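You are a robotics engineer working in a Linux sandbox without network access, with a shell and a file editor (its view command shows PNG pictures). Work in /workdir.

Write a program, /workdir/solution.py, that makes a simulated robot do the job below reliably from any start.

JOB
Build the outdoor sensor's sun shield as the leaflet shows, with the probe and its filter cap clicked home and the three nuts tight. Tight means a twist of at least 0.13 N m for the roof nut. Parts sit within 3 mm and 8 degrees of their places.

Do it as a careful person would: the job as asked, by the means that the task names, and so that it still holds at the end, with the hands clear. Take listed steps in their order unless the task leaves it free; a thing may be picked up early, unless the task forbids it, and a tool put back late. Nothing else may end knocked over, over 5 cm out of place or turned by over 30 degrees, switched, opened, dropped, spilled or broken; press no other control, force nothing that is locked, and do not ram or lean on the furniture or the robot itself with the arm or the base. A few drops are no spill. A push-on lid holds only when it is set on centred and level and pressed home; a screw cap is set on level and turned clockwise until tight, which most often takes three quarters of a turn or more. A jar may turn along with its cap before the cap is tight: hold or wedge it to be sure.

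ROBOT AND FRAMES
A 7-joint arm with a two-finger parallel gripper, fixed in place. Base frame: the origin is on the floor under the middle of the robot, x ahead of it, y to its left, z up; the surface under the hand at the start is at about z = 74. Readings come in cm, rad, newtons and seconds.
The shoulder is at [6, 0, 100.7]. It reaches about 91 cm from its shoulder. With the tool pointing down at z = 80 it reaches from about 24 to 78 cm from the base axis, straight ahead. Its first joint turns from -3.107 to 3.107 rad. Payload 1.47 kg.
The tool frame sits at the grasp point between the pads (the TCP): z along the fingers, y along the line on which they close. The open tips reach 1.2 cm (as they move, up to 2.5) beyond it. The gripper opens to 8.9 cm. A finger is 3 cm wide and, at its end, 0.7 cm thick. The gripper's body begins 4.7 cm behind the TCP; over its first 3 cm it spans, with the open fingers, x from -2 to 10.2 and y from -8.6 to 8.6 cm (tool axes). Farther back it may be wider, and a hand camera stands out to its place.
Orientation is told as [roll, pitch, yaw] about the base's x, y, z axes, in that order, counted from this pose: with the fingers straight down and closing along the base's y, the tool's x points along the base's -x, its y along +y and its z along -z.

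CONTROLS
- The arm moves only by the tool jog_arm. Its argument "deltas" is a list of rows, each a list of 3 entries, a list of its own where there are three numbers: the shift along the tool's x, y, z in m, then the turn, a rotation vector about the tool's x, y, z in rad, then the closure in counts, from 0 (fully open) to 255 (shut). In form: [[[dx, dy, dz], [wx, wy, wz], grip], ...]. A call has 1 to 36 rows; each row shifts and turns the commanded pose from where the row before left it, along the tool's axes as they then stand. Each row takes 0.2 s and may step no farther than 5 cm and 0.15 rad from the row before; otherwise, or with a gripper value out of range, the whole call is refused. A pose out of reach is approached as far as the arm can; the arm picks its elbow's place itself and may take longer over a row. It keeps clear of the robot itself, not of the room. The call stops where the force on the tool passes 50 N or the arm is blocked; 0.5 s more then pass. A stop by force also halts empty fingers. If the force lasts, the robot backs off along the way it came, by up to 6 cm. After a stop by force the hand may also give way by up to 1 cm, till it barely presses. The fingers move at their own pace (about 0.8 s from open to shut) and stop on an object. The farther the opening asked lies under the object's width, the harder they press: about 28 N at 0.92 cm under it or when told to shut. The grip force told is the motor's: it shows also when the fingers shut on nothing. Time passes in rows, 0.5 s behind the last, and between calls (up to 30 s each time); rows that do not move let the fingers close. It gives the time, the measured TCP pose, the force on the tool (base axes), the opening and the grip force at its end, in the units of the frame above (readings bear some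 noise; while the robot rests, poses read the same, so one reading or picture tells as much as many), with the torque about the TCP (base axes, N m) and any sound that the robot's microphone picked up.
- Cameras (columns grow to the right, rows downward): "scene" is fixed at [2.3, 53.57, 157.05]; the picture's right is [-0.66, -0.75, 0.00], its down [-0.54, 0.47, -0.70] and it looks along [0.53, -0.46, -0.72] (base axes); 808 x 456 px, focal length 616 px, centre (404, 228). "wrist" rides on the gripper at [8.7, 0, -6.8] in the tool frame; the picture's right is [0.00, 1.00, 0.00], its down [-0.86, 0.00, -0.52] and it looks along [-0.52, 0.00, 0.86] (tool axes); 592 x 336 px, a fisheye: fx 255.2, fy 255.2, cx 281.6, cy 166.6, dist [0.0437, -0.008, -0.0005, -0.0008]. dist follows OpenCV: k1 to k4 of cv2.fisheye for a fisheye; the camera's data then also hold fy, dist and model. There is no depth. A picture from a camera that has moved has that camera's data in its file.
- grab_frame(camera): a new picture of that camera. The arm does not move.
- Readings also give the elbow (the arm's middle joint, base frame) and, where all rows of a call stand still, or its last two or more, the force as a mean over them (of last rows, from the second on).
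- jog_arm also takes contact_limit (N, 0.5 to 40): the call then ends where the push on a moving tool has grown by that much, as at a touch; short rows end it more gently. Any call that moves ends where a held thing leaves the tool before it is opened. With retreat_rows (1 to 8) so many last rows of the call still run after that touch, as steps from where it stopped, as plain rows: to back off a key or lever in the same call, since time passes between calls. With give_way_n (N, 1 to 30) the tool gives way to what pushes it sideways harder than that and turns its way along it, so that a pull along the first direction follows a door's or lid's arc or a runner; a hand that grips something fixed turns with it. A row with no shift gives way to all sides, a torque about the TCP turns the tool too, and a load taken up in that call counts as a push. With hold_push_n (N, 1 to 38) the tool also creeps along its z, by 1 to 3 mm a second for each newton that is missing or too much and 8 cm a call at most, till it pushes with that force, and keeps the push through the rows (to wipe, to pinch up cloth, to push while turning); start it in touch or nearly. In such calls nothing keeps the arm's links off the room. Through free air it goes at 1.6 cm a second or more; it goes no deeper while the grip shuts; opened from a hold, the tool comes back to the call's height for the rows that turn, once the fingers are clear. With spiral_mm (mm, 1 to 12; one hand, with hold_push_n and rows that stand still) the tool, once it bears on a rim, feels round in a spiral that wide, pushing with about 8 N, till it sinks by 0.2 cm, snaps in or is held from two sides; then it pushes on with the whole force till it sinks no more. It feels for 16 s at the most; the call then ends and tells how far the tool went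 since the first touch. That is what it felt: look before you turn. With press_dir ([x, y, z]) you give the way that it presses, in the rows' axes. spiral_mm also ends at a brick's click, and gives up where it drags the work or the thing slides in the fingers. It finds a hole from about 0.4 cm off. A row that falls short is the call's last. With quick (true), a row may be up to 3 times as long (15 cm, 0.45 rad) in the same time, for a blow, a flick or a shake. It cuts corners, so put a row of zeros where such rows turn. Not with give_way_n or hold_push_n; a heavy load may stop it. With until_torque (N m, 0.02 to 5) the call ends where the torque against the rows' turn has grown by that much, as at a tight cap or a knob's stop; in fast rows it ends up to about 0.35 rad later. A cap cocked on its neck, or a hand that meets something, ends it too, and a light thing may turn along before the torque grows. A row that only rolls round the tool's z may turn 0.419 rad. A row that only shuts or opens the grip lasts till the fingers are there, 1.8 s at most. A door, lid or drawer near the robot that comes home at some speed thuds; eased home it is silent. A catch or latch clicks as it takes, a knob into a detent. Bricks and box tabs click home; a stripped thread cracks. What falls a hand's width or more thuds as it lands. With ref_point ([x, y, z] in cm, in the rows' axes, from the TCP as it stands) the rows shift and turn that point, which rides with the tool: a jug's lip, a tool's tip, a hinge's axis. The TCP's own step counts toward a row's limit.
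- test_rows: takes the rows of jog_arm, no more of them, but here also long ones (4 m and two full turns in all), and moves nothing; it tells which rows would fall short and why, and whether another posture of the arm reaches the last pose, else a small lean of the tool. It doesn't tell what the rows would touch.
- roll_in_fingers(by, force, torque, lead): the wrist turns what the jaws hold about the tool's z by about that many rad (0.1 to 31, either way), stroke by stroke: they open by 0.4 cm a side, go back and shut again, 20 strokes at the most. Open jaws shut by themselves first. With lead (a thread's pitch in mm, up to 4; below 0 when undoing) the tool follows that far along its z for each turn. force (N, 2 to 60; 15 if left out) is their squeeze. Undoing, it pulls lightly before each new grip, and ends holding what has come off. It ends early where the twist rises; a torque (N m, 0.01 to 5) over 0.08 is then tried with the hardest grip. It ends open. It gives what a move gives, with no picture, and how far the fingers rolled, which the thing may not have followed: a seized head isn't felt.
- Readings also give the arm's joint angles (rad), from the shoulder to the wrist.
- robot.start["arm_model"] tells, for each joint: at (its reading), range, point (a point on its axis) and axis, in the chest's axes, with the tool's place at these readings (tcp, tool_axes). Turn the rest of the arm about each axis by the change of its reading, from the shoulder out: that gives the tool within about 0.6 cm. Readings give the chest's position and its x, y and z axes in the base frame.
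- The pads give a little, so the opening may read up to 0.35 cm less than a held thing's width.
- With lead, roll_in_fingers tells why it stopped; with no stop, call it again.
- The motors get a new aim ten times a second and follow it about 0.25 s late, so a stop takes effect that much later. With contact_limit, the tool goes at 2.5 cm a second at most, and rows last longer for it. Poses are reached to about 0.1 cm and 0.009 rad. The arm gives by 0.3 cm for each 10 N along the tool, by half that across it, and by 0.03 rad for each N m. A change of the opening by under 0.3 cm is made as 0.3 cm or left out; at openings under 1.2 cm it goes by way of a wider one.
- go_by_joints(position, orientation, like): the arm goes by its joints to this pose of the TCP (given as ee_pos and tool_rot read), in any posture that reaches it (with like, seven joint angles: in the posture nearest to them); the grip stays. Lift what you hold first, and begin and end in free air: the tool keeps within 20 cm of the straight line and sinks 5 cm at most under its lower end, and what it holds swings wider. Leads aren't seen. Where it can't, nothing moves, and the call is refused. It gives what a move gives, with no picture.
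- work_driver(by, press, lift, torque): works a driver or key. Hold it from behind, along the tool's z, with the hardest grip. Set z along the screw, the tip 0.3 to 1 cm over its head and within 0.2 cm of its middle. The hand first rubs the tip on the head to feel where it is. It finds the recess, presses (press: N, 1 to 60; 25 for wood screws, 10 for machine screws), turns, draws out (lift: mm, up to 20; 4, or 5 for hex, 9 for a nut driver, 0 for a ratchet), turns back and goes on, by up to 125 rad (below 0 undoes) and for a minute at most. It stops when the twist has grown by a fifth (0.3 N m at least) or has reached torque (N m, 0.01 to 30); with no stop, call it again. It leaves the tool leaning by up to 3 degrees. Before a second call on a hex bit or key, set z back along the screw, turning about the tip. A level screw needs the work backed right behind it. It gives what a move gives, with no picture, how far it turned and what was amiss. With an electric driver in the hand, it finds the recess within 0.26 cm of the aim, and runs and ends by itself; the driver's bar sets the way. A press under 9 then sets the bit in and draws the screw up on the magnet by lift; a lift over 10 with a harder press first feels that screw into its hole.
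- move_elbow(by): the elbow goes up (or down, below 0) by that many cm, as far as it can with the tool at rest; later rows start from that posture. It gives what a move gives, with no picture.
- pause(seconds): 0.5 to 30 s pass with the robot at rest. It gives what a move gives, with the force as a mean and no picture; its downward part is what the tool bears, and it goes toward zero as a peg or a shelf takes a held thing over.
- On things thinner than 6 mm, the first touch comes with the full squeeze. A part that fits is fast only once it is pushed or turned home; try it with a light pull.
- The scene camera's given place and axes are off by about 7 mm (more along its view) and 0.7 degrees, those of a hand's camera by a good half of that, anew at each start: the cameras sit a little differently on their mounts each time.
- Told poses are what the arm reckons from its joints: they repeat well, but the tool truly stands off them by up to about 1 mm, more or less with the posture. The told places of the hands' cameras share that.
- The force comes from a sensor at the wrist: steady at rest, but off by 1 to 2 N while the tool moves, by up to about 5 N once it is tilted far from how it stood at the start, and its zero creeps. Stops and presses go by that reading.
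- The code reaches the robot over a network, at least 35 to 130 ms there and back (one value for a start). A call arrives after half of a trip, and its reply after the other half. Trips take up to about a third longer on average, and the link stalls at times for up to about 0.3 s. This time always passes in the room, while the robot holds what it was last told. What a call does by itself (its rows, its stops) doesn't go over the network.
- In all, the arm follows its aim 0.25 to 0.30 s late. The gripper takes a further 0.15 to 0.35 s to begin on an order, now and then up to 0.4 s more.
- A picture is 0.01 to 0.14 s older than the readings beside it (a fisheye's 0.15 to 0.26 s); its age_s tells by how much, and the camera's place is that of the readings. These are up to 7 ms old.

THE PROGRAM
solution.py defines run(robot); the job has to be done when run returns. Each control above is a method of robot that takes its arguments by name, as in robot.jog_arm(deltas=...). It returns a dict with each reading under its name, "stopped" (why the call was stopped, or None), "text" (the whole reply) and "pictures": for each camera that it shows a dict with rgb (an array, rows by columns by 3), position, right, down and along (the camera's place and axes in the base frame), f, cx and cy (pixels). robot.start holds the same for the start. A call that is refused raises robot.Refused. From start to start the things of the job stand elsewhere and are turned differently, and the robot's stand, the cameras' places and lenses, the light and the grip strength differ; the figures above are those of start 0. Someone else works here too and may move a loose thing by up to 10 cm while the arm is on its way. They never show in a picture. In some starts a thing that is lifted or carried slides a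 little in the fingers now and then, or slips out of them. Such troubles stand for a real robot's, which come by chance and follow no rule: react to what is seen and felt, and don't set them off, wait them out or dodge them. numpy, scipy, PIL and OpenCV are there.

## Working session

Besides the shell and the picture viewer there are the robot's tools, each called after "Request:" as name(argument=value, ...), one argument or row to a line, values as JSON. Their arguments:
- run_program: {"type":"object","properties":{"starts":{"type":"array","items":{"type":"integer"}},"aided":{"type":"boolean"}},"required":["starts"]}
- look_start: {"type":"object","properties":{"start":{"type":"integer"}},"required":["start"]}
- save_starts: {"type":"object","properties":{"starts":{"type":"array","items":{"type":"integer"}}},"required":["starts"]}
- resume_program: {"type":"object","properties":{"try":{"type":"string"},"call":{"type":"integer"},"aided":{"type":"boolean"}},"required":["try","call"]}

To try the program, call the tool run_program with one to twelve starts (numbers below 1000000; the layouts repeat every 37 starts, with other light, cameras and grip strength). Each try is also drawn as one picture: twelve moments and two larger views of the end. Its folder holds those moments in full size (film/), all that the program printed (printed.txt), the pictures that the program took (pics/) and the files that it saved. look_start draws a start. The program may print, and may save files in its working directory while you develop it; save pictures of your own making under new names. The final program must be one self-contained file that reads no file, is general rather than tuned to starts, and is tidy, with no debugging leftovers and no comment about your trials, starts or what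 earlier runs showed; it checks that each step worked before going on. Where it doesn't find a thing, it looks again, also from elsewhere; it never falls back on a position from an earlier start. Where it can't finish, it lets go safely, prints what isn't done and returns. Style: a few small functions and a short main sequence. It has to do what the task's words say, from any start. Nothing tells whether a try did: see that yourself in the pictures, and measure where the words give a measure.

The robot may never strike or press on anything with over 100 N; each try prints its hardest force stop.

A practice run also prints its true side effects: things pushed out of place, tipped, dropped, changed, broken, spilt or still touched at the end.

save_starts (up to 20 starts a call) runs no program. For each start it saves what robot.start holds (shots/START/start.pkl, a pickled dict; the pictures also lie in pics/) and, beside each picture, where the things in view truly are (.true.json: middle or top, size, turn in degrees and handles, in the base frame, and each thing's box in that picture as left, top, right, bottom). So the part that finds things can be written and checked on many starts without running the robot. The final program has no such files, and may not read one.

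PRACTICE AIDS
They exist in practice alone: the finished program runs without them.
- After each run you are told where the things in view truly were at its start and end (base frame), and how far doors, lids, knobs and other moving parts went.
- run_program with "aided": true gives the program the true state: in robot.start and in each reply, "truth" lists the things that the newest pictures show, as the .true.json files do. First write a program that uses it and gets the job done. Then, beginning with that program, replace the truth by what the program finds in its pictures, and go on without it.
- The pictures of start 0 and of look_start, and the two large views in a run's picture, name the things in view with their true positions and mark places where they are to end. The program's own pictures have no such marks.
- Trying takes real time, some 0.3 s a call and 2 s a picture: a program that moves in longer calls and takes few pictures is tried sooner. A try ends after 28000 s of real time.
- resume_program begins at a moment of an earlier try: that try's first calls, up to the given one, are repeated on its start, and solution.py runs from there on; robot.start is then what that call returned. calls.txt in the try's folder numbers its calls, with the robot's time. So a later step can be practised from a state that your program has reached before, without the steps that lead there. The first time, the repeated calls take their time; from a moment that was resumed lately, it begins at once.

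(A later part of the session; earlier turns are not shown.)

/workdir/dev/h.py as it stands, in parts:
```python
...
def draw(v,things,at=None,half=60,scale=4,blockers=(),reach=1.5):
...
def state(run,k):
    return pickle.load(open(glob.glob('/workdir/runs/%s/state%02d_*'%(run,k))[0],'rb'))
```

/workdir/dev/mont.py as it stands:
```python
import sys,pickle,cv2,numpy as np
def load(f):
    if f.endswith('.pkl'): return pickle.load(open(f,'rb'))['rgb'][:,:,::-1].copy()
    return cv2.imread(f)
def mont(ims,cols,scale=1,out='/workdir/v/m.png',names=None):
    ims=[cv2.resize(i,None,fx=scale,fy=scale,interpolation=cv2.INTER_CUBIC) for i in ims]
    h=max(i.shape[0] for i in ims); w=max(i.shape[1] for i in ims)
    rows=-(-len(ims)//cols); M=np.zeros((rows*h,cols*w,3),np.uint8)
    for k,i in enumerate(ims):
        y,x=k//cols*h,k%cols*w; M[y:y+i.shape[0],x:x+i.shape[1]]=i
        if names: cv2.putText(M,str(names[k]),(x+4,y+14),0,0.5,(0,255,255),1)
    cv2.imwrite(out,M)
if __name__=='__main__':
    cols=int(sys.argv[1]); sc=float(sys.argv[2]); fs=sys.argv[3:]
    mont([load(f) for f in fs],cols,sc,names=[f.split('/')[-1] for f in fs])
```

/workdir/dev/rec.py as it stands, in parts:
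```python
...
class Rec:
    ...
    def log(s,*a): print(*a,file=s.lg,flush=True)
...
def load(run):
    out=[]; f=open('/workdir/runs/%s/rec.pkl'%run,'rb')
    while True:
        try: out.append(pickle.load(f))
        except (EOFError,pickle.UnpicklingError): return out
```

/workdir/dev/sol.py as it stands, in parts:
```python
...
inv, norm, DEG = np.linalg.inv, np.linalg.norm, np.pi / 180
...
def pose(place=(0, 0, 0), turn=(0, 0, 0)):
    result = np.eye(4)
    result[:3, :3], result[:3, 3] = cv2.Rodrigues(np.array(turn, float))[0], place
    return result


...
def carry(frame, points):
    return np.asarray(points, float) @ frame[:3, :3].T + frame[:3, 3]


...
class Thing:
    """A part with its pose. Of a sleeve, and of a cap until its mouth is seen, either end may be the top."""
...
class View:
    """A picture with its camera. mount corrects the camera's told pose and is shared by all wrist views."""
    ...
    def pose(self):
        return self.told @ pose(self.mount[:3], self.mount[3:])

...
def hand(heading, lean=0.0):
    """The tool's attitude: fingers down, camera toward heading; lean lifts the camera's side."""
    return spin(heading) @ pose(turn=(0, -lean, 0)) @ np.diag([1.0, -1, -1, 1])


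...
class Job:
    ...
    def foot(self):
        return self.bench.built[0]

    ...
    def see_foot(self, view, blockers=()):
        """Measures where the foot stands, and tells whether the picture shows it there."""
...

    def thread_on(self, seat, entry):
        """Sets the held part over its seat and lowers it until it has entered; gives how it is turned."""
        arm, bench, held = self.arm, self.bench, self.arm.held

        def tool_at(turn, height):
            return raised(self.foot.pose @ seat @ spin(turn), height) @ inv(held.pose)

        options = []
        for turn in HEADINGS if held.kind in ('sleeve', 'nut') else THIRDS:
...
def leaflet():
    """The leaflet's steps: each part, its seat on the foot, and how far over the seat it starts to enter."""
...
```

Request:
run_program(
  starts=[1,3,17,27],
  aided=true,
)

```text
start 1: the program ran to its end; ended at 1060 s after 754 calls; force stops 0; side effects: none; picture: runs/012_start1/film.png
truly, at the start (base frame, cm): shield foot middle [55.7, -4.1, 82.9], turned -90.0 degrees; louvre ring middle [52.6, 15.9, 76.2], turned -76.0 degrees; louvre ring middle [52.6, 29.6, 76.2], turned -122.0 degrees; louvre ring middle [66.1, 15.9, 76.2], turned -49.0 degrees; louvre ring middle [52.7, -24.1, 76.2], turned -99.0 degrees; louvre ring middle [52.7, -37.8, 76.2], turned -63.0 degrees; louvre ring middle [66.1, 29.6, 76.2], turned -138.0 degrees; shut louvre middle [66.2, -37.8, 76.2], turned -70.0 degrees; roof sleeve middle [49.1, 5.9, 75.9], turned -90.0 degrees; roof sleeve middle [54.1, 5.9, 75.9], turned -90.0 degrees; roof sleeve middle [59.1, 5.9, 75.9], turned -90.0 degrees; shield roof middle [66.2, -24.1, 76.2], turned -107.0 degrees; sensor probe middle [65.7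, -14.1, 78.3], turned -90.0 degrees; filter cap middle [68.0, -2.8, 75.8], turned -5.0 degrees; roof nut middle [49.2, -14.1, 76.1], turned -90.0 degrees; roof nut middle [54.2, -14.1, 76.1], turned -90.0 degrees
truly, at the end (base frame, cm): shield foot middle [58.9, -4.2, 82.9], turned -89.0 degrees; louvre ring middle [58.9, -4.2, 79.6], turned 150.0 degrees; louvre ring middle [58.9, -4.2, 82.8], turned 151.0 degrees; louvre ring middle [58.8, -4.2, 81.2], turned -89.0 degrees; louvre ring middle [58.9, -4.2, 78.0], turned -89.0 degrees; louvre ring middle [59.0, -4.2, 84.4], turned -89.0 degrees; shield roof middle [58.9, -4.2, 90.2], turned -90.0 degrees; roof nut middle [49.2, -14.1, 76.1], turned -90.0 degrees; roof nut middle [53.6, -22.0, 76.1], turned -176.0 degrees; roof nut middle [59.2, -14.1, 76.1], turned -90.0 degrees; sun shield board middle [61.6, -4.1, 75.1], turned -90.0 degrees; sun shield leaflet middle [89.5, -4.0, 87.3], turned -91.0 degrees; purple t-shirt middle [55.4, -64.1, 78.6], its own corners (two of the hem, then the upper outer ends) [[65.2, -68.3, 74.2], [62.0, -66.5, 74.1], [65.1, -60.1, 77.1], [65.0, -61.5, 74.4]], the middle of its top edge [49.5, -61.9, 81.9], 12% lying open
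nut: the foot is not where it was; trying again
nut: the foot is not where it was; trying again
nut: the foot is not where it was; trying again
nut: the foot is not where it was; trying again
nut: the foot is not where it was; trying again
nut: the foot is not where it was; trying again
nut: the foot is not where it was; trying again
nut: the foot is not where it was; trying again
sol.GiveUp: the nut could not be fitted

start 3: the program ran to its end; ended at 210 s after 139 calls; force stops 0; side effects: shield filter is still touched; picture: runs/012_start3/film.png
truly, at the start (base frame, cm): shield foot middle [57.0, -5.0, 82.9], turned -90.0 degrees; louvre ring middle [54.0, 15.0, 76.2], turned -76.0 degrees; louvre ring middle [54.0, 28.7, 76.2], turned -122.0 degrees; louvre ring middle [67.5, 15.0, 76.2], turned -49.0 degrees; louvre ring middle [54.0, -25.0, 76.2], turned -99.0 degrees; louvre ring middle [54.0, -38.7, 76.2], turned -63.0 degrees; louvre ring middle [67.5, 28.7, 76.2], turned -138.0 degrees; shut louvre middle [67.5, -38.7, 76.2], turned -70.0 degrees; roof sleeve middle [45.2, 3.5, 74.6], turned 115.0 degrees; roof sleeve middle [55.5, 5.0, 75.9], turned -90.0 degrees; roof sleeve middle [60.5, 5.0, 75.9], turned -90.0 degrees; shield roof middle [67.5, -25.0, 76.2], turned -107.0 degrees; sensor probe middle [67.0, -15.0, 78.3], turned -90.0 degrees; filter cap middle [73.8, 2.3, 75.8], turned 164.0 degrees; roof nut middle [46.1, -15.1, 75.1], turned -114.0 degrees; roof nut middle [55.5, -15.0, 76.1], turned -90.0 degrees
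truly, at the end (base frame, cm): shield foot middle [57.0, -5.0, 82.9], turned -90.0 degrees; louvre ring middle [54.0, 15.0, 76.2], turned -76.0 degrees; louvre ring middle [54.0, 28.7, 76.2], turned -122.0 degrees; louvre ring middle [67.5, 15.0, 76.2], turned -49.0 degrees; louvre ring middle [54.0, -25.0, 76.2], turned -99.0 degrees; louvre ring middle [54.0, -38.7, 76.2], turned -63.0 degrees; louvre ring middle [67.5, 28.7, 76.2], turned -138.0 degrees; shut louvre middle [67.5, -38.7, 76.2], turned -70.0 degrees; roof sleeve middle [45.2, 3.5, 74.6], turned 115.0 degrees; roof sleeve middle [55.5, 5.0, 75.9], turned -90.0 degrees; roof sleeve middle [60.5, 5.0, 75.9], turned -90.0 degrees; shield roof middle [67.5, -25.0, 76.2], turned -107.0 degrees; sensor probe middle [67.1, -0.7, 75.7], turned -64.0 degrees; filter cap middle [73.8, 2.3, 79.8], turned 72.0 degrees; sun shield board middle [63.0, -5.0, 75.1], turned -90.0 degrees; sun shield leaflet middle [90.0, -5.0, 87.3], turned -90.0 degrees
cap: it is not where it was; trying again
cap: it is not where it was; trying again
cap: it is not where it was; trying again
cap: it is not where it was; trying again
sol.GiveUp: the cap cannot be brought to its place

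start 17: the program ran to its end; ended at 212 s after 145 calls; force stops 0; side effects: shield filter is still touched; picture: runs/012_start17/film.png
truly, at the start (base frame, cm): shield foot middle [57.0, -15.0, 82.9], turned -90.0 degrees; louvre ring middle [54.0, 5.0, 76.2], turned -76.0 degrees; louvre ring middle [54.0, 18.7, 76.2], turned -122.0 degrees; louvre ring middle [67.5, 5.0, 76.2], turned -49.0 degrees; louvre ring middle [54.0, -35.0, 76.2], turned -99.0 degrees; louvre ring middle [54.0, -48.7, 76.2], turned -63.0 degrees; louvre ring middle [67.5, 18.7, 76.2], turned -138.0 degrees; shut louvre middle [74.9, -50.6, 76.2], turned 97.0 degrees; roof sleeve middle [46.1, -6.1, 74.6], turned 88.0 degrees; roof sleeve middle [55.5, -5.0, 75.9], turned -90.0 degrees; roof sleeve middle [46.0, -18.6, 74.9], turned -46.0 degrees; shield roof middle [67.5, -35.0, 76.2], turned -107.0 degrees; sensor probe middle [67.0, -25.0, 78.3], turned -90.0 degrees; filter cap middle [71.9, -17.6, 75.8], turned -112.0 degrees; roof nut middle [46.2, -11.6, 75.1], turned -4.0 degrees; roof nut middle [55.5, -25.0, 76.1], turned -90.0 degrees
truly, at the end (base frame, cm): shield foot middle [57.0, -15.0, 82.9], turned -90.0 degrees; louvre ring middle [54.0, 5.0, 76.2], turned -76.0 degrees; louvre ring middle [54.0, 18.7, 76.2], turned -122.0 degrees; louvre ring middle [67.5, 5.0, 76.2], turned -49.0 degrees; louvre ring middle [54.0, -35.0, 76.2], turned -99.0 degrees; louvre ring middle [67.5, 18.7, 76.2], turned -138.0 degrees; roof sleeve middle [46.1, -6.1, 74.6], turned 88.0 degrees; roof sleeve middle [55.5, -5.0, 75.9], turned -90.0 degrees; roof sleeve middle [46.0, -18.6, 74.9], turned -46.0 degrees; shield roof middle [67.5, -35.0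, 76.2], turned -107.0 degrees; sensor probe middle [57.0, -14.9, 80.1], turned -105.0 degrees; filter cap middle [65.2, -4.7, 79.8], turned 62.0 degrees; roof nut middle [46.2, -11.6, 75.1], turned -4.0 degrees; roof nut middle [55.5, -25.0, 76.1], turned -90.0 degrees; roof nut middle [60.5, -25.0, 76.1], turned -90.0 degrees; sun shield board middle [63.0, -15.0, 75.1], turned -90.0 degrees
sol.GiveUp: the cap cannot be brought to its place

start 27: the program ran to its end; ended at 152 s after 97 calls; force stops 0; side effects: shield filter is still touched; picture: runs/012_start27/film.png
truly, at the start (base frame, cm): shield foot middle [62.0, -15.0, 82.9], turned -90.0 degrees; louvre ring middle [59.0, 5.0, 76.2], turned -76.0 degrees; louvre ring middle [59.0, 18.7, 76.2], turned -122.0 degrees; louvre ring middle [72.5, 5.0, 76.2], turned -49.0 degrees; louvre ring middle [59.0, -35.0, 76.2], turned -99.0 degrees; louvre ring middle [59.0, -48.7, 76.2], turned -63.0 degrees; louvre ring middle [81.9, 21.3, 76.2], turned -57.0 degrees; shut louvre middle [72.5, -48.7, 76.2], turned -70.0 degrees; roof sleeve middle [55.5, -5.0, 75.9], turned -90.0 degrees; roof sleeve middle [60.5, -5.0, 75.9], turned -90.0 degrees; roof sleeve middle [65.5, -5.0, 75.9], turned -90.0 degrees; shield roof middle [72.5, -35.0, 76.2], turned -107.0 degrees; sensor probe middle [72.0, -25.0, 78.3], turned -90.0 degrees; filter cap middle [74.8, -12.4, 75.8], turned 173.0 degrees; roof nut middle [47.0, -20.6, 75.1], turned 17.0 degrees; roof nut middle [51.1, -11.1, 75.1], turned -180.0 degrees
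truly, at the end (base frame, cm): shield foot middle [62.0, -15.0, 82.9], turned -90.0 degrees; louvre ring middle [59.0, 18.7, 76.2], turned -122.0 degrees; louvre ring middle [72.5, 5.0, 76.2], turned -49.0 degrees; louvre ring middle [59.0, -35.0, 76.2], turned -99.0 degrees; louvre ring middle [59.0, -48.7, 76.2], turned -63.0 degrees; louvre ring middle [81.9, 21.3, 76.2], turned -57.0 degrees; shut louvre middle [72.5, -48.7, 76.2], turned -70.0 degrees; roof sleeve middle [55.5, -5.0, 75.9], turned -90.0 degrees; roof sleeve middle [60.5, -5.0, 75.9], turned -90.0 degrees; roof sleeve middle [65.5, -5.0, 75.9], turned -90.0 degrees; shield roof middle [72.5, -35.0, 76.2], turned -107.0 degrees; sensor probe middle [62.2, -15.0, 80.6], turned -93.0 degrees; filter cap middle [74.7, -12.3, 79.8], turned 174.0 degrees; roof nut middle [47.0, -20.6, 75.1], turned 17.0 degrees; roof nut middle [51.1, -11.1, 75.1], turned -180.0 degrees; roof nut middle [65.5, -25.0, 76.1], turned -90.0 degrees
cap: it is not where it was; trying again
cap: it is not where it was; trying again
cap: it is not where it was; trying again
sol.GiveUp: the cap cannot be brought to its place
```

```bash
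cd /workdir; grep -v "^#" runs/012_start1/log.txt | cut -c1-150 | head -75
```

```text
   > mount [ 0.25 -0.28  0.77  0.49  0.53 -0.16] ['ring', 'ring', 'roof', 'ring', 'ring', 'ring', 'ring', 'shut louvre', 'cap', 'sleeve', 'sleeve', 's
== step 0 probe cpu 11
   > hover probe 0.32 0.53 0
   > held 0.51 [-0.15  0.09 -0.1 ] [[ 0.88 -0.03 -0.48]
 [-3.23  0.09  3.99]]
   > place 2.32 -0.81
   > held 0.58 [-0.12  0.01 -0.06] [[ 0.89 -0.03 -0.45]
 [-3.35  0.09  3.93]]
   > foot 0.77 [55.65 -4.03 75.01] [ 0.06 -0.09  0.01] [ 0.06 -0.11 -0.08]
   > blocked (0, 0) -0.26 [ 1.3 -0.8  0.3]
   > blocked (1, 0) -0.26 [ 1.2 -0.7 -0.1]
   > blocked (-1, 0) -0.36 [ 1.1 -0.9  1.2]
   > press 82.29 [ 0.  -0.8  4.9] None
   > press 82.2 [-0.8 -0.7  7.8] None
   > press 82.04 [-1.7 -0.7 10.3] None
   > press 81.95 [-2.9 -1.9 14.5] None
   > press 81.83 [-1.6 -1.9 18.3] None
   > press 81.44 [ 0.1 -1.7 14.9] snap
   > foot 0.77 [55.69 -4.02 75.02] [0.03 0.01 0.01] [ 0.03 -0.07  0.06]
   > placed probe 0.74 [-0.12  0.    0.02]
== step 1 cap cpu 13
   > hover cap 0.36 6.33 2
   > held 0.31 [-0.21 -0.   -0.  ] [[-1.   -0.01  0.03]
 [ 0.83 -0.    1.88]]
   > hover cap 0.5 0.66 0
   > hover cap 0.29 1.5 0
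   > held 0.44 [-0.08  0.03  0.04] [[ 0.86  0.   -0.52]
 [-0.22  0.03  2.68]]
   > place 3.26 120.13
   > held 0.47 [ 0.08 -0.01 -0.01] [[ 0.84  0.01 -0.54]
 [-0.14  0.02  2.68]]
   > foot 0.7 [55.67 -4.   75.07] [-0.01  0.02  0.05] [ 0.    0.11 -0.06]
   > press 83.94 [-0.1  2.2 -1.9] None
   > press 83.89 [-1.   2.1  4.3] None
   > press 83.88 [-1.  2. 10.] None
   > press 83.86 [-1.9  1.8 13.8] None
   > press 83.75 [-4.   1.6 18.6] snap
   > foot 0.78 [55.62 -3.95 75.11] [-0.05  0.05  0.04] [0.05 0.1  0.08]
   > placed cap 0.72 [ 0.02 -0.01 -0.06]
== step 2 ring cpu 18
   > hover ring 0.8 0.46 0
   > held 0.74 [-0.05  0.04  0.11] [[ 0.   -0.   -1.  ]
 [ 0.75  0.04  4.12]]
   > place 0.65 -59.68
   > held 0.65 [ 0.02 -0.02 -0.04] [[ 0.01 -0.   -1.  ]
 [ 0.77  0.02  4.08]]
   > foot 0.82 [55.62 -3.96 75.13] [-0.01 -0.01  0.01] [-0.   -0.01  0.26]
   > foot 0.75 [55.61 -4.02 75.07] [-0.01 -0.05 -0.05] [ 0.13  0.05 -0.5 ]
   > placed ring 0.69 [ 0.03  0.07 -0.1 ]
== step 3 ring cpu 19
   > hover ring 0.79 0.47 0
   > held 0.75 [ 0.05 -0.01  0.  ] [[ 0.01  0.   -1.  ]
 [ 0.88 -0.01  3.99]]
   > place 0.66 -60.77
   > held 0.68 [-0.12  0.06 -0.04] [[ 0.01 -0.   -1.  ]
 [ 0.76  0.05  3.95]]
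   > foot 0.57 [55.64 -3.92 75.08] [0.03 0.09 0.01] [-0.   -0.    0.98]
   > foot 0.78 [55.66 -4.01 75.11] [ 0.02 -0.08  0.03] [ 0.05  0.07 -1.05]
   > placed ring 0.68 [-0.03 -0.01 -0.05]
== step 4 ring cpu 21
   > hover ring 0.81 0.4 0
   > held 0.75 [ 0.08 -0.02 -0.05] [[ 0.   -0.   -1.  ]
 [ 0.89 -0.02  3.94]]
   > place 0.66 -60.42
   > held 0.65 [0.05 0.07 0.01] [[ 0.01 -0.   -1.  ]
 [ 0.94  0.05  3.95]]
   > foot 0.59 [55.59 -3.99 75.13] [-0.07  0.02  0.01] [ 0.  -0.   0.5]
   > foot 0.79 [55.61 -4.04 75.06] [ 0.02 -0.06 -0.07] [-0.15  0.11 -0.59]
   > placed ring 0.72 [-0.02 -0.   -0.07]
== step 5 ring cpu 22
   > held 0.71 [-0.04 -0.04 -0.03] [[ 0.01 -0.   -1.  ]
 [ 0.79 -0.04  3.93]]
   > place 0.7 -60.08
   > held 0.67 [-0.06  0.09  0.03] [[ 0.01 -0.01 -1.  ]
 [ 0.73  0.05  3.96]]
```

```bash
cd /workdir; for s in 3 27; do echo == $s; grep -E "^   |^==|left the" runs/012_start$s/log.txt | grep -v -E "^    |File" | cut -c1-140 | head -32; done
```

```text
== 3
   > mount [ 0.03 -0.22  0.55 -0.24 -0.5  -0.03] ['roof', 'ring', 'ring', 'ring', 'ring', 'ring', 'ring', 'shut louvre', 'sleeve', 'cap', 's
== step 0 probe cpu 11
   > hover probe 0.28 0.52 0
   > held 0.35 [-0.27 -0.06 -0.2 ] [[ 0.9   0.03 -0.44]
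   > place 2.48 0.43
   > held 0.52 [-0.14  0.08 -0.04] [[ 0.91  0.01 -0.42]
   > foot 0.71 [57.   -5.03 74.99] [-0.04 -0.   -0.01] [ 0.09 -0.16  0.57]
   > blocked (0, 0) -0.28 [-1.3 -1.4 -0.1]
   > blocked (1, 0) -0.28 [-0.9 -1.6 -0.5]
   > blocked (-1, 0) -0.29 [-1.  -1.9  0. ]
   > blocked (0, 1) -0.27 [-0.8 -1.7 -0.2]
   > blocked (0, -1) -0.27 [-1.4 -1.4  0. ]
   > held 0.47 [-0.2   0.04 -0.22] [[ 0.93  0.   -0.37]
   > foot 0.72 [56.97 -5.04 74.96] [-0.03 -0.   -0.03] [ 0.06 -0.07 -0.06]
   > blocked (2, 0) -0.34 [-1.1 -1.9 -0.5]
   > press 82.37 [-3.  -1.5  5.8] None
   > press 82.35 [-4.  -1.3 10.8] None
   > press 82.36 [-3.9 -1.4 14.9] None
   > press 82.32 [-3.  -1.1 18.6] None
   > press 82.24 [-0.7 -1.2 22.2] None
   > press 82.2 [-0.8 -1.5 25.1] None
   > press 82.08 [-2.4 -0.8 30.5] None
   > press 81.94 [-1.9 -0.9 31.5] None
   > press 81.7 [-3.1 -1.2 33.4] None
   > press 81.55 [-2.1 -1.3 37.2] None
   > press 81.37 [-2.4 -1.1 38.2] None
   > press 81.18 [-1.6 -1.  38.3] None
   > press 80.7 [-2.6 -0.9 38.4] None
   > press 80.55 [-2.  -1.  38.6] None
   > foot 0.7 [57.03 -5.04 75.  ] [ 0.06 -0.01  0.04] [-0.01 -0.    0.12]
   > placed probe 0.23 [ 0.01 -0.18  0.55]
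== step 1 cap cpu 13
== 27
   > mount [ 0.45  0.04 -0.47 -0.17 -1.15  0.27] ['roof', 'ring', 'ring', 'ring', 'ring', 'ring', 'ring', 'shut louvre', 'cap', 'sleeve', 's
== step 0 probe cpu 11
   > hover probe 0.37 0.55 0
   > held 0.5 [-0.15  0.03 -0.01] [[ 0.86 -0.01 -0.5 ]
   > place 2.46 -0.65
   > held 0.59 [-0.2  -0.05 -0.18] [[ 0.89  0.01 -0.46]
   > foot 0.77 [ 61.94 -14.98  75.03] [-0.09 -0.03  0.03] [ 0.18 -0.12  0.41]
   > blocked (0, 0) -0.33 [0.  0.6 0.8]
   > press 82.31 [-0.8  0.6  3.8] None
   > press 82.18 [-1.6  0.9  6.1] None
   > press 81.98 [-1.2  1.1  8.7] None
   > press 81.89 [ 0.2  0.8 11.2] None
   > press 81.83 [ 0.2  1.  13.9] None
   > press 81.78 [ 0.   1.1 16.9] None
   > press 81.7 [-1.8  1.4 21.6] None
   > press 81.61 [-2.3  2.5 23.9] None
   > press 81.33 [-1.9  2.4 25.1] None
   > press 80.93 [-1.5  1.3 24.4] None
   > press 80.91 [-3.6  1.8 29.5] None
   > press 80.73 [-3.8  2.  30.7] None
   > press 80.43 [-3.5  2.  30.6] None
   > press 80.42 [-6.7  2.5 36.7] None
   > foot 0.74 [ 62.03 -14.97  75.12] [0.09 0.   0.09] [ 0.06 -0.12 -0.26]
   > placed probe 0.48 [ 0.03 -0.02 -0.2 ]
== step 1 cap cpu 13
   > hover cap 0.17 0.73 0
   !! cap: it is not where it was; trying again
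   > hover cap 0.06 0.71 0
   !! cap: it is not where it was; trying again
   > hover cap 0.07 0.72 0
   !! cap: it is not where it was; trying again
   > hover cap 0.27 0.7 0
```

```bash
cd /workdir; cat >> dev/h.py <<'E'
def at_call(run,n,mount):
    """the wrist view of call n and the truth that came with it"""
    R=load(run); last=[o for _,_,o in R[:n+1] if not isinstance(o,str) and 'ee_pos' in o][-1]; o=R[n][2]
    T=pose(last['ee_pos'],Rotation.from_euler('xyz',last['tool_rot']).as_rotvec())@hand(np.pi)
    return View(o['pictures']['wrist'],mount,T,last['width']),o.get('truth',[])
def pics(run,what,step=None):
    """call numbers of the pictures taken by a function, within a step"""
    out=[]; k=-1
    for l in open('/workdir/runs/%s/log.txt'%run):
        if l.startswith('== step'): k=int(l.split()[2])
        w=l.split()
        if len(w)>2 and w[1]=='pic' and w[2].startswith(what) and step in(None,k): out.append(int(w[0][1:]))
    return out
E
cat > dev/t7.py <<'E'
from h import *
ims=[]
for s in (1,3,27):
    run='012_start%d'%s; job=state(run,0)[0]
    for n in pics(run,'pick',0)[-1:]+pics(run,'thread_on',0)[:1]:
        v,T=at_call(run,n,job.arm.mount); t=[t for t in T if t['name']=='sensor probe']
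        if not t: print('no truth'); continue
        t=t[0]; p=Thing('probe',pose(np.subtract(t['centre'],(0,0,3.1)))); print(s,n,t['centre'],t['tilt'],t['size'],(inv(v.tool)@p.pose)[:3,3])
        ims.append(draw(v,[p],p.middle,75,3.4,reach=2))
mont(ims,3)
E
python3 dev/t7.py
```

```text
1 28 [65.6, -13.9, 82.3] 1 [1.4, 1.4, 6.2] [-3.029  0.001  4.094]
1 32 [55.7, -4.0, 82.4] 3 [1.4, 1.4, 6.2] [-3.026  0.127  4.032]
3 29 [66.9, -15.0, 82.2] 1 [1.4, 1.4, 6.2] [-3.152  0.012  4.063]
3 33 [57.2, -5.0, 82.4] 4 [1.4, 1.4, 6.2] [-3.203 -0.049  3.92 ]
27 28 [72.0, -24.9, 82.3] 0 [1.4, 1.4, 6.2] [-3.026 -0.011  3.974]
27 32 [62.0, -14.9, 82.4] 0 [1.4, 1.4, 6.2] [-3.058  0.001  3.919]
```

View /workdir/v/m.png

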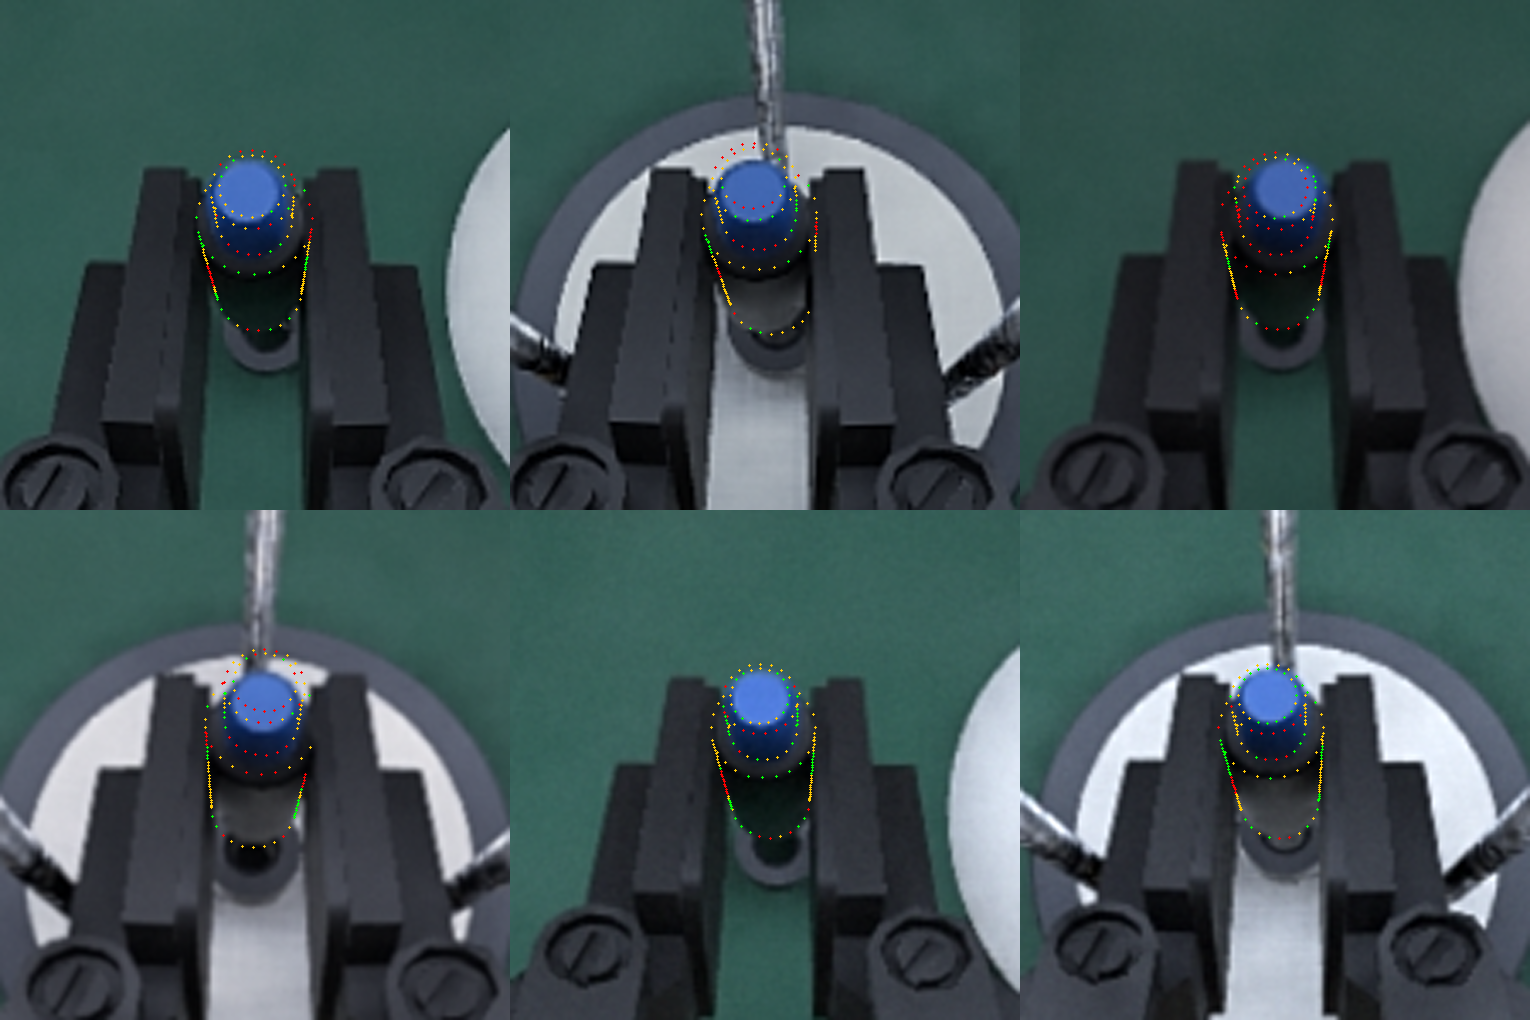

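```bash
cd /workdir; grep -E "^   [>!]|^==|left the" runs/012_start1/log.txt | grep -v -E "held|hover ring|place 0" | awk '/step 5/{f=1} f' | cut -c1-125 | head -62
```

```text
== step 5 ring cpu 22
   > foot 0.58 [55.54 -4.02 75.09] [-0.07  0.02  0.03] [-0.01 -0.02  0.31]
   > foot 0.77 [55.64 -4.03 75.05] [ 0.1  -0.01 -0.04] [ 0.03 -0.1  -0.11]
   > placed ring 0.7 [-0.05  0.02 -0.07]
== step 6 ring cpu 23
   > foot 0.63 [55.6  -3.97 75.07] [-0.04  0.06  0.02] [ 0.03 -0.    0.81]
   > foot 0.79 [55.57 -3.97 75.05] [-0.03 -0.   -0.02] [ 0.04 -0.02 -0.87]
   > placed ring 0.71 [-0.01  0.03 -0.06]
== step 7 ring cpu 25
   > foot 0.6 [55.58 -3.93 75.06] [0.01 0.04 0.02] [-0.02 -0.02  0.61]
   > foot 0.73 [55.6  -3.98 75.03] [ 0.02 -0.04 -0.03] [ 0.02 -0.05 -0.76]
   > placed ring 0.67 [-0.03  0.01 -0.05]
== step 8 shut louvre cpu 26
   > hover shut louvre 0.67 0.41 0
   > foot 0.41 [55.63 -3.94 75.03] [0.03 0.04 0.  ] [0.02 0.02 0.03]
   > blocked (0, 0) -0.46 [-0.2  0.1 -0.5]
   > blocked (1, 0) -0.36 [-0.8  0.6  0.2]
   > foot 0.66 [55.61 -3.88 75.02] [-0.02  0.06 -0.01] [-0.09  0.    0.72]
   > placed shut louvre 0.62 [-0.02  0.01 -0.02]
== step 9 sleeve cpu 27
   > hover sleeve 0.67 0.87 0
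   > foot 0.5 [55.63 -3.99 75.01] [ 0.03 -0.11 -0.01] [ 0.   -0.1   1.46]
   > blocked (0, 0) -0.65 [ 2.1 -1.5  0.2]
   > foot 0.45 [55.61 -3.94 74.97] [-0.02  0.05 -0.04] [ 0.   -0.08 -0.83]
   > placed sleeve 0.67 [ 0.    0.   -0.21]
== step 10 sleeve cpu 31
   > hover sleeve 0.62 0.72 0
   > foot 0.68 [55.56 -3.94 74.99] [-0.05 -0.    0.02] [-0.05 -0.03 -0.93]
   > foot 0.63 [55.59 -3.95 74.96] [ 0.03 -0.01 -0.03] [-0.03 -0.02  0.03]
   > placed sleeve 0.76 [ 0.01  0.08 -0.09]
== step 11 sleeve cpu 33
   > hover sleeve 0.62 0.77 0
   > foot 0.64 [55.57 -4.   74.95] [-0.03 -0.05 -0.02] [-0.   -0.02 -0.2 ]
   > foot 0.6 [55.59 -3.99 74.92] [ 0.03  0.01 -0.03] [-0.03  0.01  0.32]
   > placed sleeve 0.75 [ 0.02  0.04 -0.07]
== step 12 roof cpu 37
   > hover roof 0.64 0.39 0
   > foot 0.42 [55.57 -3.9  74.92] [-0.03  0.09  0.  ] [-0.   -0.02 -0.02]
   > foot 0.55 [55.59 -3.89 74.97] [0.03 0.01 0.05] [-0.01 -0.02 -0.61]
   > placed roof 0.51 [-0.01 -0.    0.16]
== step 13 nut cpu 38
   > hover nut 0.47 2.1 0
   > foot 0.5 [55.59 -3.89 75.05] [-0.    0.01  0.08] [ 0.04 -0.08 -0.69]
   > blocked (0, 0) -0.21 [ 3.9 -0.8 -0.4]
   > blocked (1, 0) -0.17 [ 0.4 -0.5  0.3]
   > blocked (-1, 0) -0.09 [ 0.3 -0.7  0.6]
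   > blocked (0, 1) -0.1 [ 0.2 -0.6  0.4]
   > blocked (0, -1) -0.03 [ 0.6 -0.6  0.4]
   > foot 0.78 [55.42 -4.02 75.05] [-0.17 -0.14 -0.  ] [-0.   -0.01 -0.01]
   > blocked (2, 0) 0.82 [ 2.9 -0.5 -2.8]
   > blocked (-2, 0) 0.63 [ 0.1 -0.5  0.6]
   > blocked (1, 1) 0.74 [ 0.2 -0.6  0.3]
   > blocked (-1, -1) 0.73 [ 0.  -0.7  0.4]
   > blocked (1, -1) 0.75 [ 0.1 -0.5  0.6]
   > foot 0.01 [55.47 -4.05 75.06] [ 0.05 -0.02  0.01] [0.   0.   0.14]
   !! nut: the foot is not where it was; trying again
   > hover nut 0.63 0.36 0
   > foot 0.08 [55.68 -4.12 75.05] [ 0.21 -0.07 -0.01] [ 0.    0.01 -1.29]
   !! nut: the foot is not where it was; trying again
   > hover nut 0.63 0.32 0
   > foot 0.06 [55.89 -4.08 75.04] [ 0.21  0.04 -0.01] [-0.    0.01  0.63]
   !! nut: the foot is not where it was; trying again
```

```bash
cd /workdir; awk '/step 13/{f=1} f' runs/012_start1/log.txt | sed -n '16,44p' | cut -c1-200 | sed 's/<build<run<<module>//; s/<fit_part//; s/<build.*<run//'; cat > dev/t7.py <<'E'
from h import *
run='012_start1'; job=state(run,13)[0]; ims=[]
for n in pics(run,'thread_on',13)[:3]:
    v,T=at_call(run,n,job.arm.mount); print(n,[(t['name'],t['centre'],t['tilt']) for t in T if t['name'] in('shield foot','shield roof') or t['centre'][2]>88])
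    ims.append(draw(v,job.bench.built[:1]+job.bench.built[-1:],None,0,1.3))
mont(ims,2)
E
python3 dev/t7.py
```

```text
#495 jog creep<pick<build t712 [54.09, -14.01, 79.3] F [0.1, -1.6, 1.0] w 3.56  
#496 jog creep<pick<build t714 [54.11, -14.03, 78.92] F [0.2, -1.7, 1.2] w 3.56  
#497 jog creep<pick<build t714 [54.07, -14.05, 78.94] F [-1.0, -3.0, 1.0] w 3.56  
#498 jog creep<pick<build t715 [54.07, -14.04, 78.94] F [-0.9, -3.0, 0.9] w 3.56  
#499 jog grip<pick t716 [54.06, -14.05, 78.95] F [0.0, -3.1, 0.6] w 2.11  
#500 jog pick<build t718 [54.09, -13.95, 80.41] F [0.0, -1.9, -0.6] w 2.11  
#501 jog pick<build t719 [54.1, -13.81, 82.95] F [0.6, -0.6, -0.1] w 2.11  
#502 pic pick
   > held 0.46 [-0.03  0.01  0.01] [[-0.01  0.01 -1.  ]
 [-0.09  0.01  3.93]]
#503 jog travel<thread_on t722 [54.11, -13.88, 92.98] F [0.4, -0.5, -0.2] w 2.11  
#504 go_ travel<thread_on<build t724 [58.87, -3.85, 105.94] F [0.3, -0.6, -0.3] w 2.11  
#505 jog travel<thread_on t729 [58.89, -3.85, 95.84] F [0.4, -0.4, 0.1] w 2.11  
   > place 0.48 -0.78
#506 pic thread_on
   > held 0.7 [-0.05 -0.06  0.01] [[-0.02  0.01 -1.  ]
 [-0.13 -0.05  3.95]]
   > foot 0.5 [55.59 -3.89 75.05] [-0.    0.01  0.08] [ 0.04 -0.08 -0.69]
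#507 jog creep<thread_on t730 [58.89, -4.04, 95.65] F [0.5, -0.4, 0.1] w 2.11  
#508 jog creep<thread_on t731 [59.0, -4.01, 95.3] F [0.4, -0.4, 0.0] w 2.11  
#509 jog creep<thread_on t732 [58.91, -3.98, 95.0] F [0.4, -0.6, 0.0] w 2.11  
#510 jog creep<thread_on t733 [58.91, -3.99, 94.99] F [0.4, -0.4, 0.1] w 2.11  
#511 jog thread_on t735 [58.98, -4.0, 94.6] F [3.9, -0.8, -0.4] w 2.09 stopped in row 6: the force on the tool changed by as much as was aske 
   > blocked (0, 0) -0.21 [ 3.9 -0.8 -0.4]
#512 jog thread_on t736 [58.84, -3.99, 95.56] F [0.4, -0.4, -0.3] w 2.09  
#513 jog creep<thread_on t737 [59.06, -4.0, 95.65] F [0.3, -0.6, -0.1] w 2.09  
#514 jog creep<thread_on t738 [59.07, -4.01, 95.24] F [0.3, -0.6, 0.1] w 2.09  
#515 jog creep<thread_on t739 [58.98, -3.98, 95.04] F [0.4, -0.5, 0.2] w 2.09  
#516 jog creep<thread_on t740 [58.97, -3.99, 95.03] F [0.4, -0.6, 0.1] w 2.09  
506 [('shield foot', [55.7, -4.1, 82.9], 0), ('roof sleeve', [54.1, -6.9, 88.9], 0), ('roof sleeve', [59.0, -4.0, 88.9], 0), ('roof sleeve', [54.1, -1.2, 88.9], 0), ('shield roof', [55.6, -4.0, 90.2], 0), ('roof nut', [58.8, -3.9, 93.0], 2)]
539 [('shield foot', [56.1, -4.1, 83.2], 3), ('roof sleeve', [54.1, -6.9, 89.1], 3), ('roof sleeve', [59.1, -4.1, 89.3], 3), ('roof sleeve', [54.2, -1.3, 89.1], 3), ('shield roof', [55.8, -4.1, 90.5], 3), ('roof nut', [58.9, -4.1, 92.2], 3)]
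563 [('shield foot', [58.9, -4.2, 82.9], 0), ('roof sleeve', [57.4, -7.0, 88.9], 0), ('roof sleeve', [62.2, -4.2, 88.9], 0), ('roof sleeve', [57.3, -1.4, 88.9], 0), ('shield roof', [58.9, -4.2, 90.2], 0), ('roof nut', [58.7, -4.3, 93.6], 11)]
```

View /workdir/v/m.png

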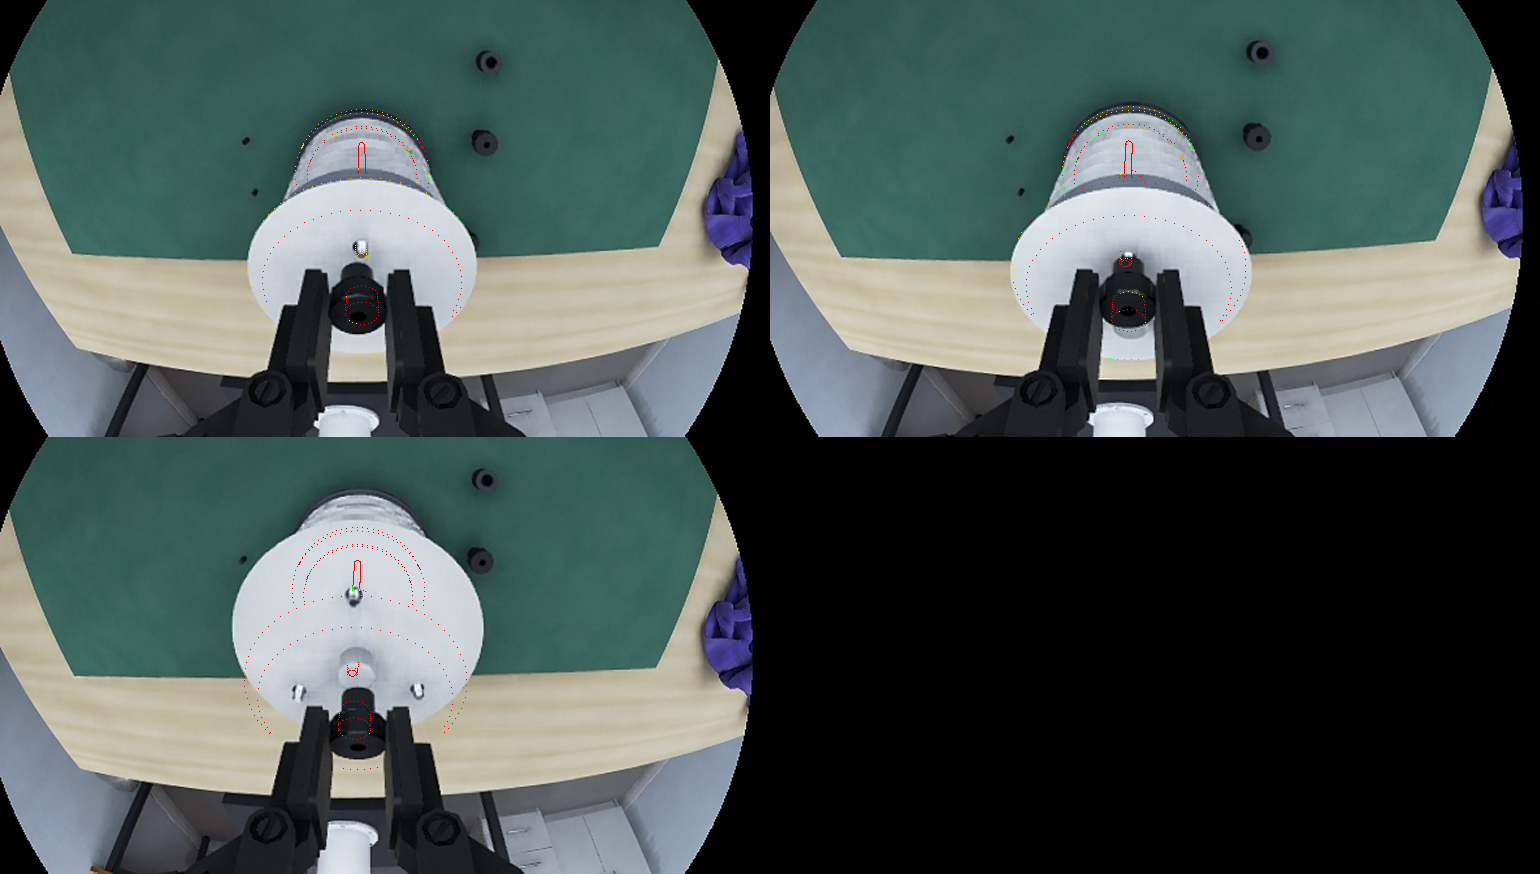

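```bash
cd /workdir; awk '/^#517/{f=1} /^#545/{f=0} f' runs/012_start1/log.txt | grep -v "creep\|held\|^ \[" | cut -c1-100 | sed 's/<build//; s/stopped in row/STOP/'; grep -E "^#(49[0-4]) " runs/012_start1/log.txt | cut -c1-100; python3 - <<'E'
import sys; sys.path.insert(0,'dev')
from rec import load
R=load('012_start1'); print(R[511][2]['text'][:700])
E
```

```text
#518 jog thread_on<fit_part t742 [59.01, -4.03, 94.64] F [0.4, -0.5, 0.3] w 2.09 STOP 6: t
   > blocked (1, 0) -0.17 [ 0.4 -0.5  0.3]
#519 jog thread_on<fit_part t743 [58.98, -4.02, 95.59] F [0.3, -0.7, -0.4] w 2.09  
#525 jog thread_on<fit_part t749 [58.86, -4.02, 94.72] F [0.3, -0.7, 0.6] w 2.09 STOP 6: t
   > blocked (-1, 0) -0.09 [ 0.3 -0.7  0.6]
#526 jog thread_on<fit_part t750 [58.82, -4.0, 95.68] F [0.3, -0.8, -0.2] w 2.09  
#530 jog thread_on<fit_part t755 [58.9, -3.97, 94.71] F [0.2, -0.6, 0.4] w 2.09 STOP 5: th
   > blocked (0, 1) -0.1 [ 0.2 -0.6  0.4]
#531 jog thread_on<fit_part t756 [58.88, -3.96, 95.71] F [0.3, -0.7, -0.2] w 2.09  
#537 jog thread_on<fit_part t762 [59.03, -4.09, 94.78] F [0.6, -0.6, 0.4] w 2.0 STOP 4: th
   > blocked (0, -1) -0.03 [ 0.6 -0.6  0.4]
#538 jog thread_on<fit_part t762 [58.79, -4.07, 95.2] F [-1.3, -0.8, -12.9] w 2.0  
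#539 pic thread_on<fit_part<run
   > foot 0.78 [55.42 -4.02 75.05] [-0.17 -0.14 -0.  ] [-0.   -0.01 -0.01]
#543 jog thread_on<fit_part t768 [59.01, -4.13, 95.74] F [2.9, -0.5, -2.8] w 2.0 STOP 5: t
   > blocked (2, 0) 0.82 [ 2.9 -0.5 -2.8]
#544 jog thread_on<fit_part t769 [58.77, -4.1, 96.17] F [0.3, -0.3, -13.5] w 2.0  
#490 go_ travel<pick<build<run t706 [54.15, -14.01, 85.44] F [0.4, -0.4, 0.1] w 3.56  
#491 jog travel<pick<build t708 [54.06, -14.03, 82.47] F [0.3, -0.6, 0.2] w 3.56  
#492 pic pick<build<run<<module>
#493 jog pick<build<run t710 [54.03, -13.98, 79.85] F [-0.1, -1.3, 0.4] w 3.56  
#494 jog creep<pick<build t711 [54.16, -14.08, 79.45] F [0.0, -1.2, 0.4] w 3.56  
time: 734.8
ee_pos: [58.98, -4.0, 94.6]
tool_rot: [0.009, -0.018, 3.109]
ft_force: [3.9, -0.8, -0.4]
moment: [-0.01, -0.01, 0.01]
width: 2.09
grip_force: 27.7
joint angles: [-0.084, 0.234, 0.014, 1.806, -0.014, 1.117, -0.031]
elbow: [17.8, -0.87, 128.0]
joints allow a turn about the tool's z of: [3.142, -3.142]
chest position: [-0.01, 0.01, 100.71]
chest axes: [[1.0, 0.0, -0.0001], [0.0, 1.0, 0.0], [0.0001, 0.0, 1.0]]
stopped in row 6: the force on the tool changed by as much as was asked; the commanded pose now lies on the row's line, as far along as the tool got
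```

```bash
cd /workdir; cat > dev/t7.py <<'E'
from h import *
run='012_start1'; ims=[]
for k in (9,10,11,13):
    job=state(run,k)[0]; n=pics(run,'thread_on',k)[0]; v,T=at_call(run,n,job.arm.mount); job.see_foot(v)
    p=carry(job.foot.pose@leaflet()[k][1],(0,0,0)); p[2]=90.8
    ims.append(draw(v,[],p,36,5)); ims.append(draw(v,job.bench.built[:1],p,36,5,job.bench.built))
mont(ims[::2]+ims[1::2],4)
E
python3 dev/t7.py; for s in 17 27; do tail -22 runs/012_start$s/log.txt | grep -E "^#|>" | tail -5 | cut -c1-160; done
```

```text
#142 jog grip<pick t209 [65.51, -4.89, 78.07] F [0.0, -1.3, 0.5] w 1.55  
#143 jog pick<build t211 [65.51, -4.9, 79.5] F [-0.1, -1.1, -0.2] w 1.55  
#144 jog pick<build t212 [65.49, -4.86, 82.06] F [0.0, -1.4, 0.4] w 1.55  
#145 pic pick<build<run<<module>
   > held 0.31 [-0.04  0.09  0.04] [[ 0.86 -0.11 -0.5 ]
#94 jog grip<pick t150 [74.76, -12.22, 78.05] F [0.3, 0.5, 0.3] w 1.56  
#95 jog pick<build t151 [74.8, -12.2, 79.6] F [0.0, 0.8, -0.6] w 1.56  
#96 jog pick<build t152 [74.74, -12.1, 82.08] F [0.0, 0.6, -0.5] w 1.56  
#97 pic pick<build<run<<module>
   > held 0.46 [-0.08  0.04  0.04] [[ 0.86 -0.01 -0.51]
```

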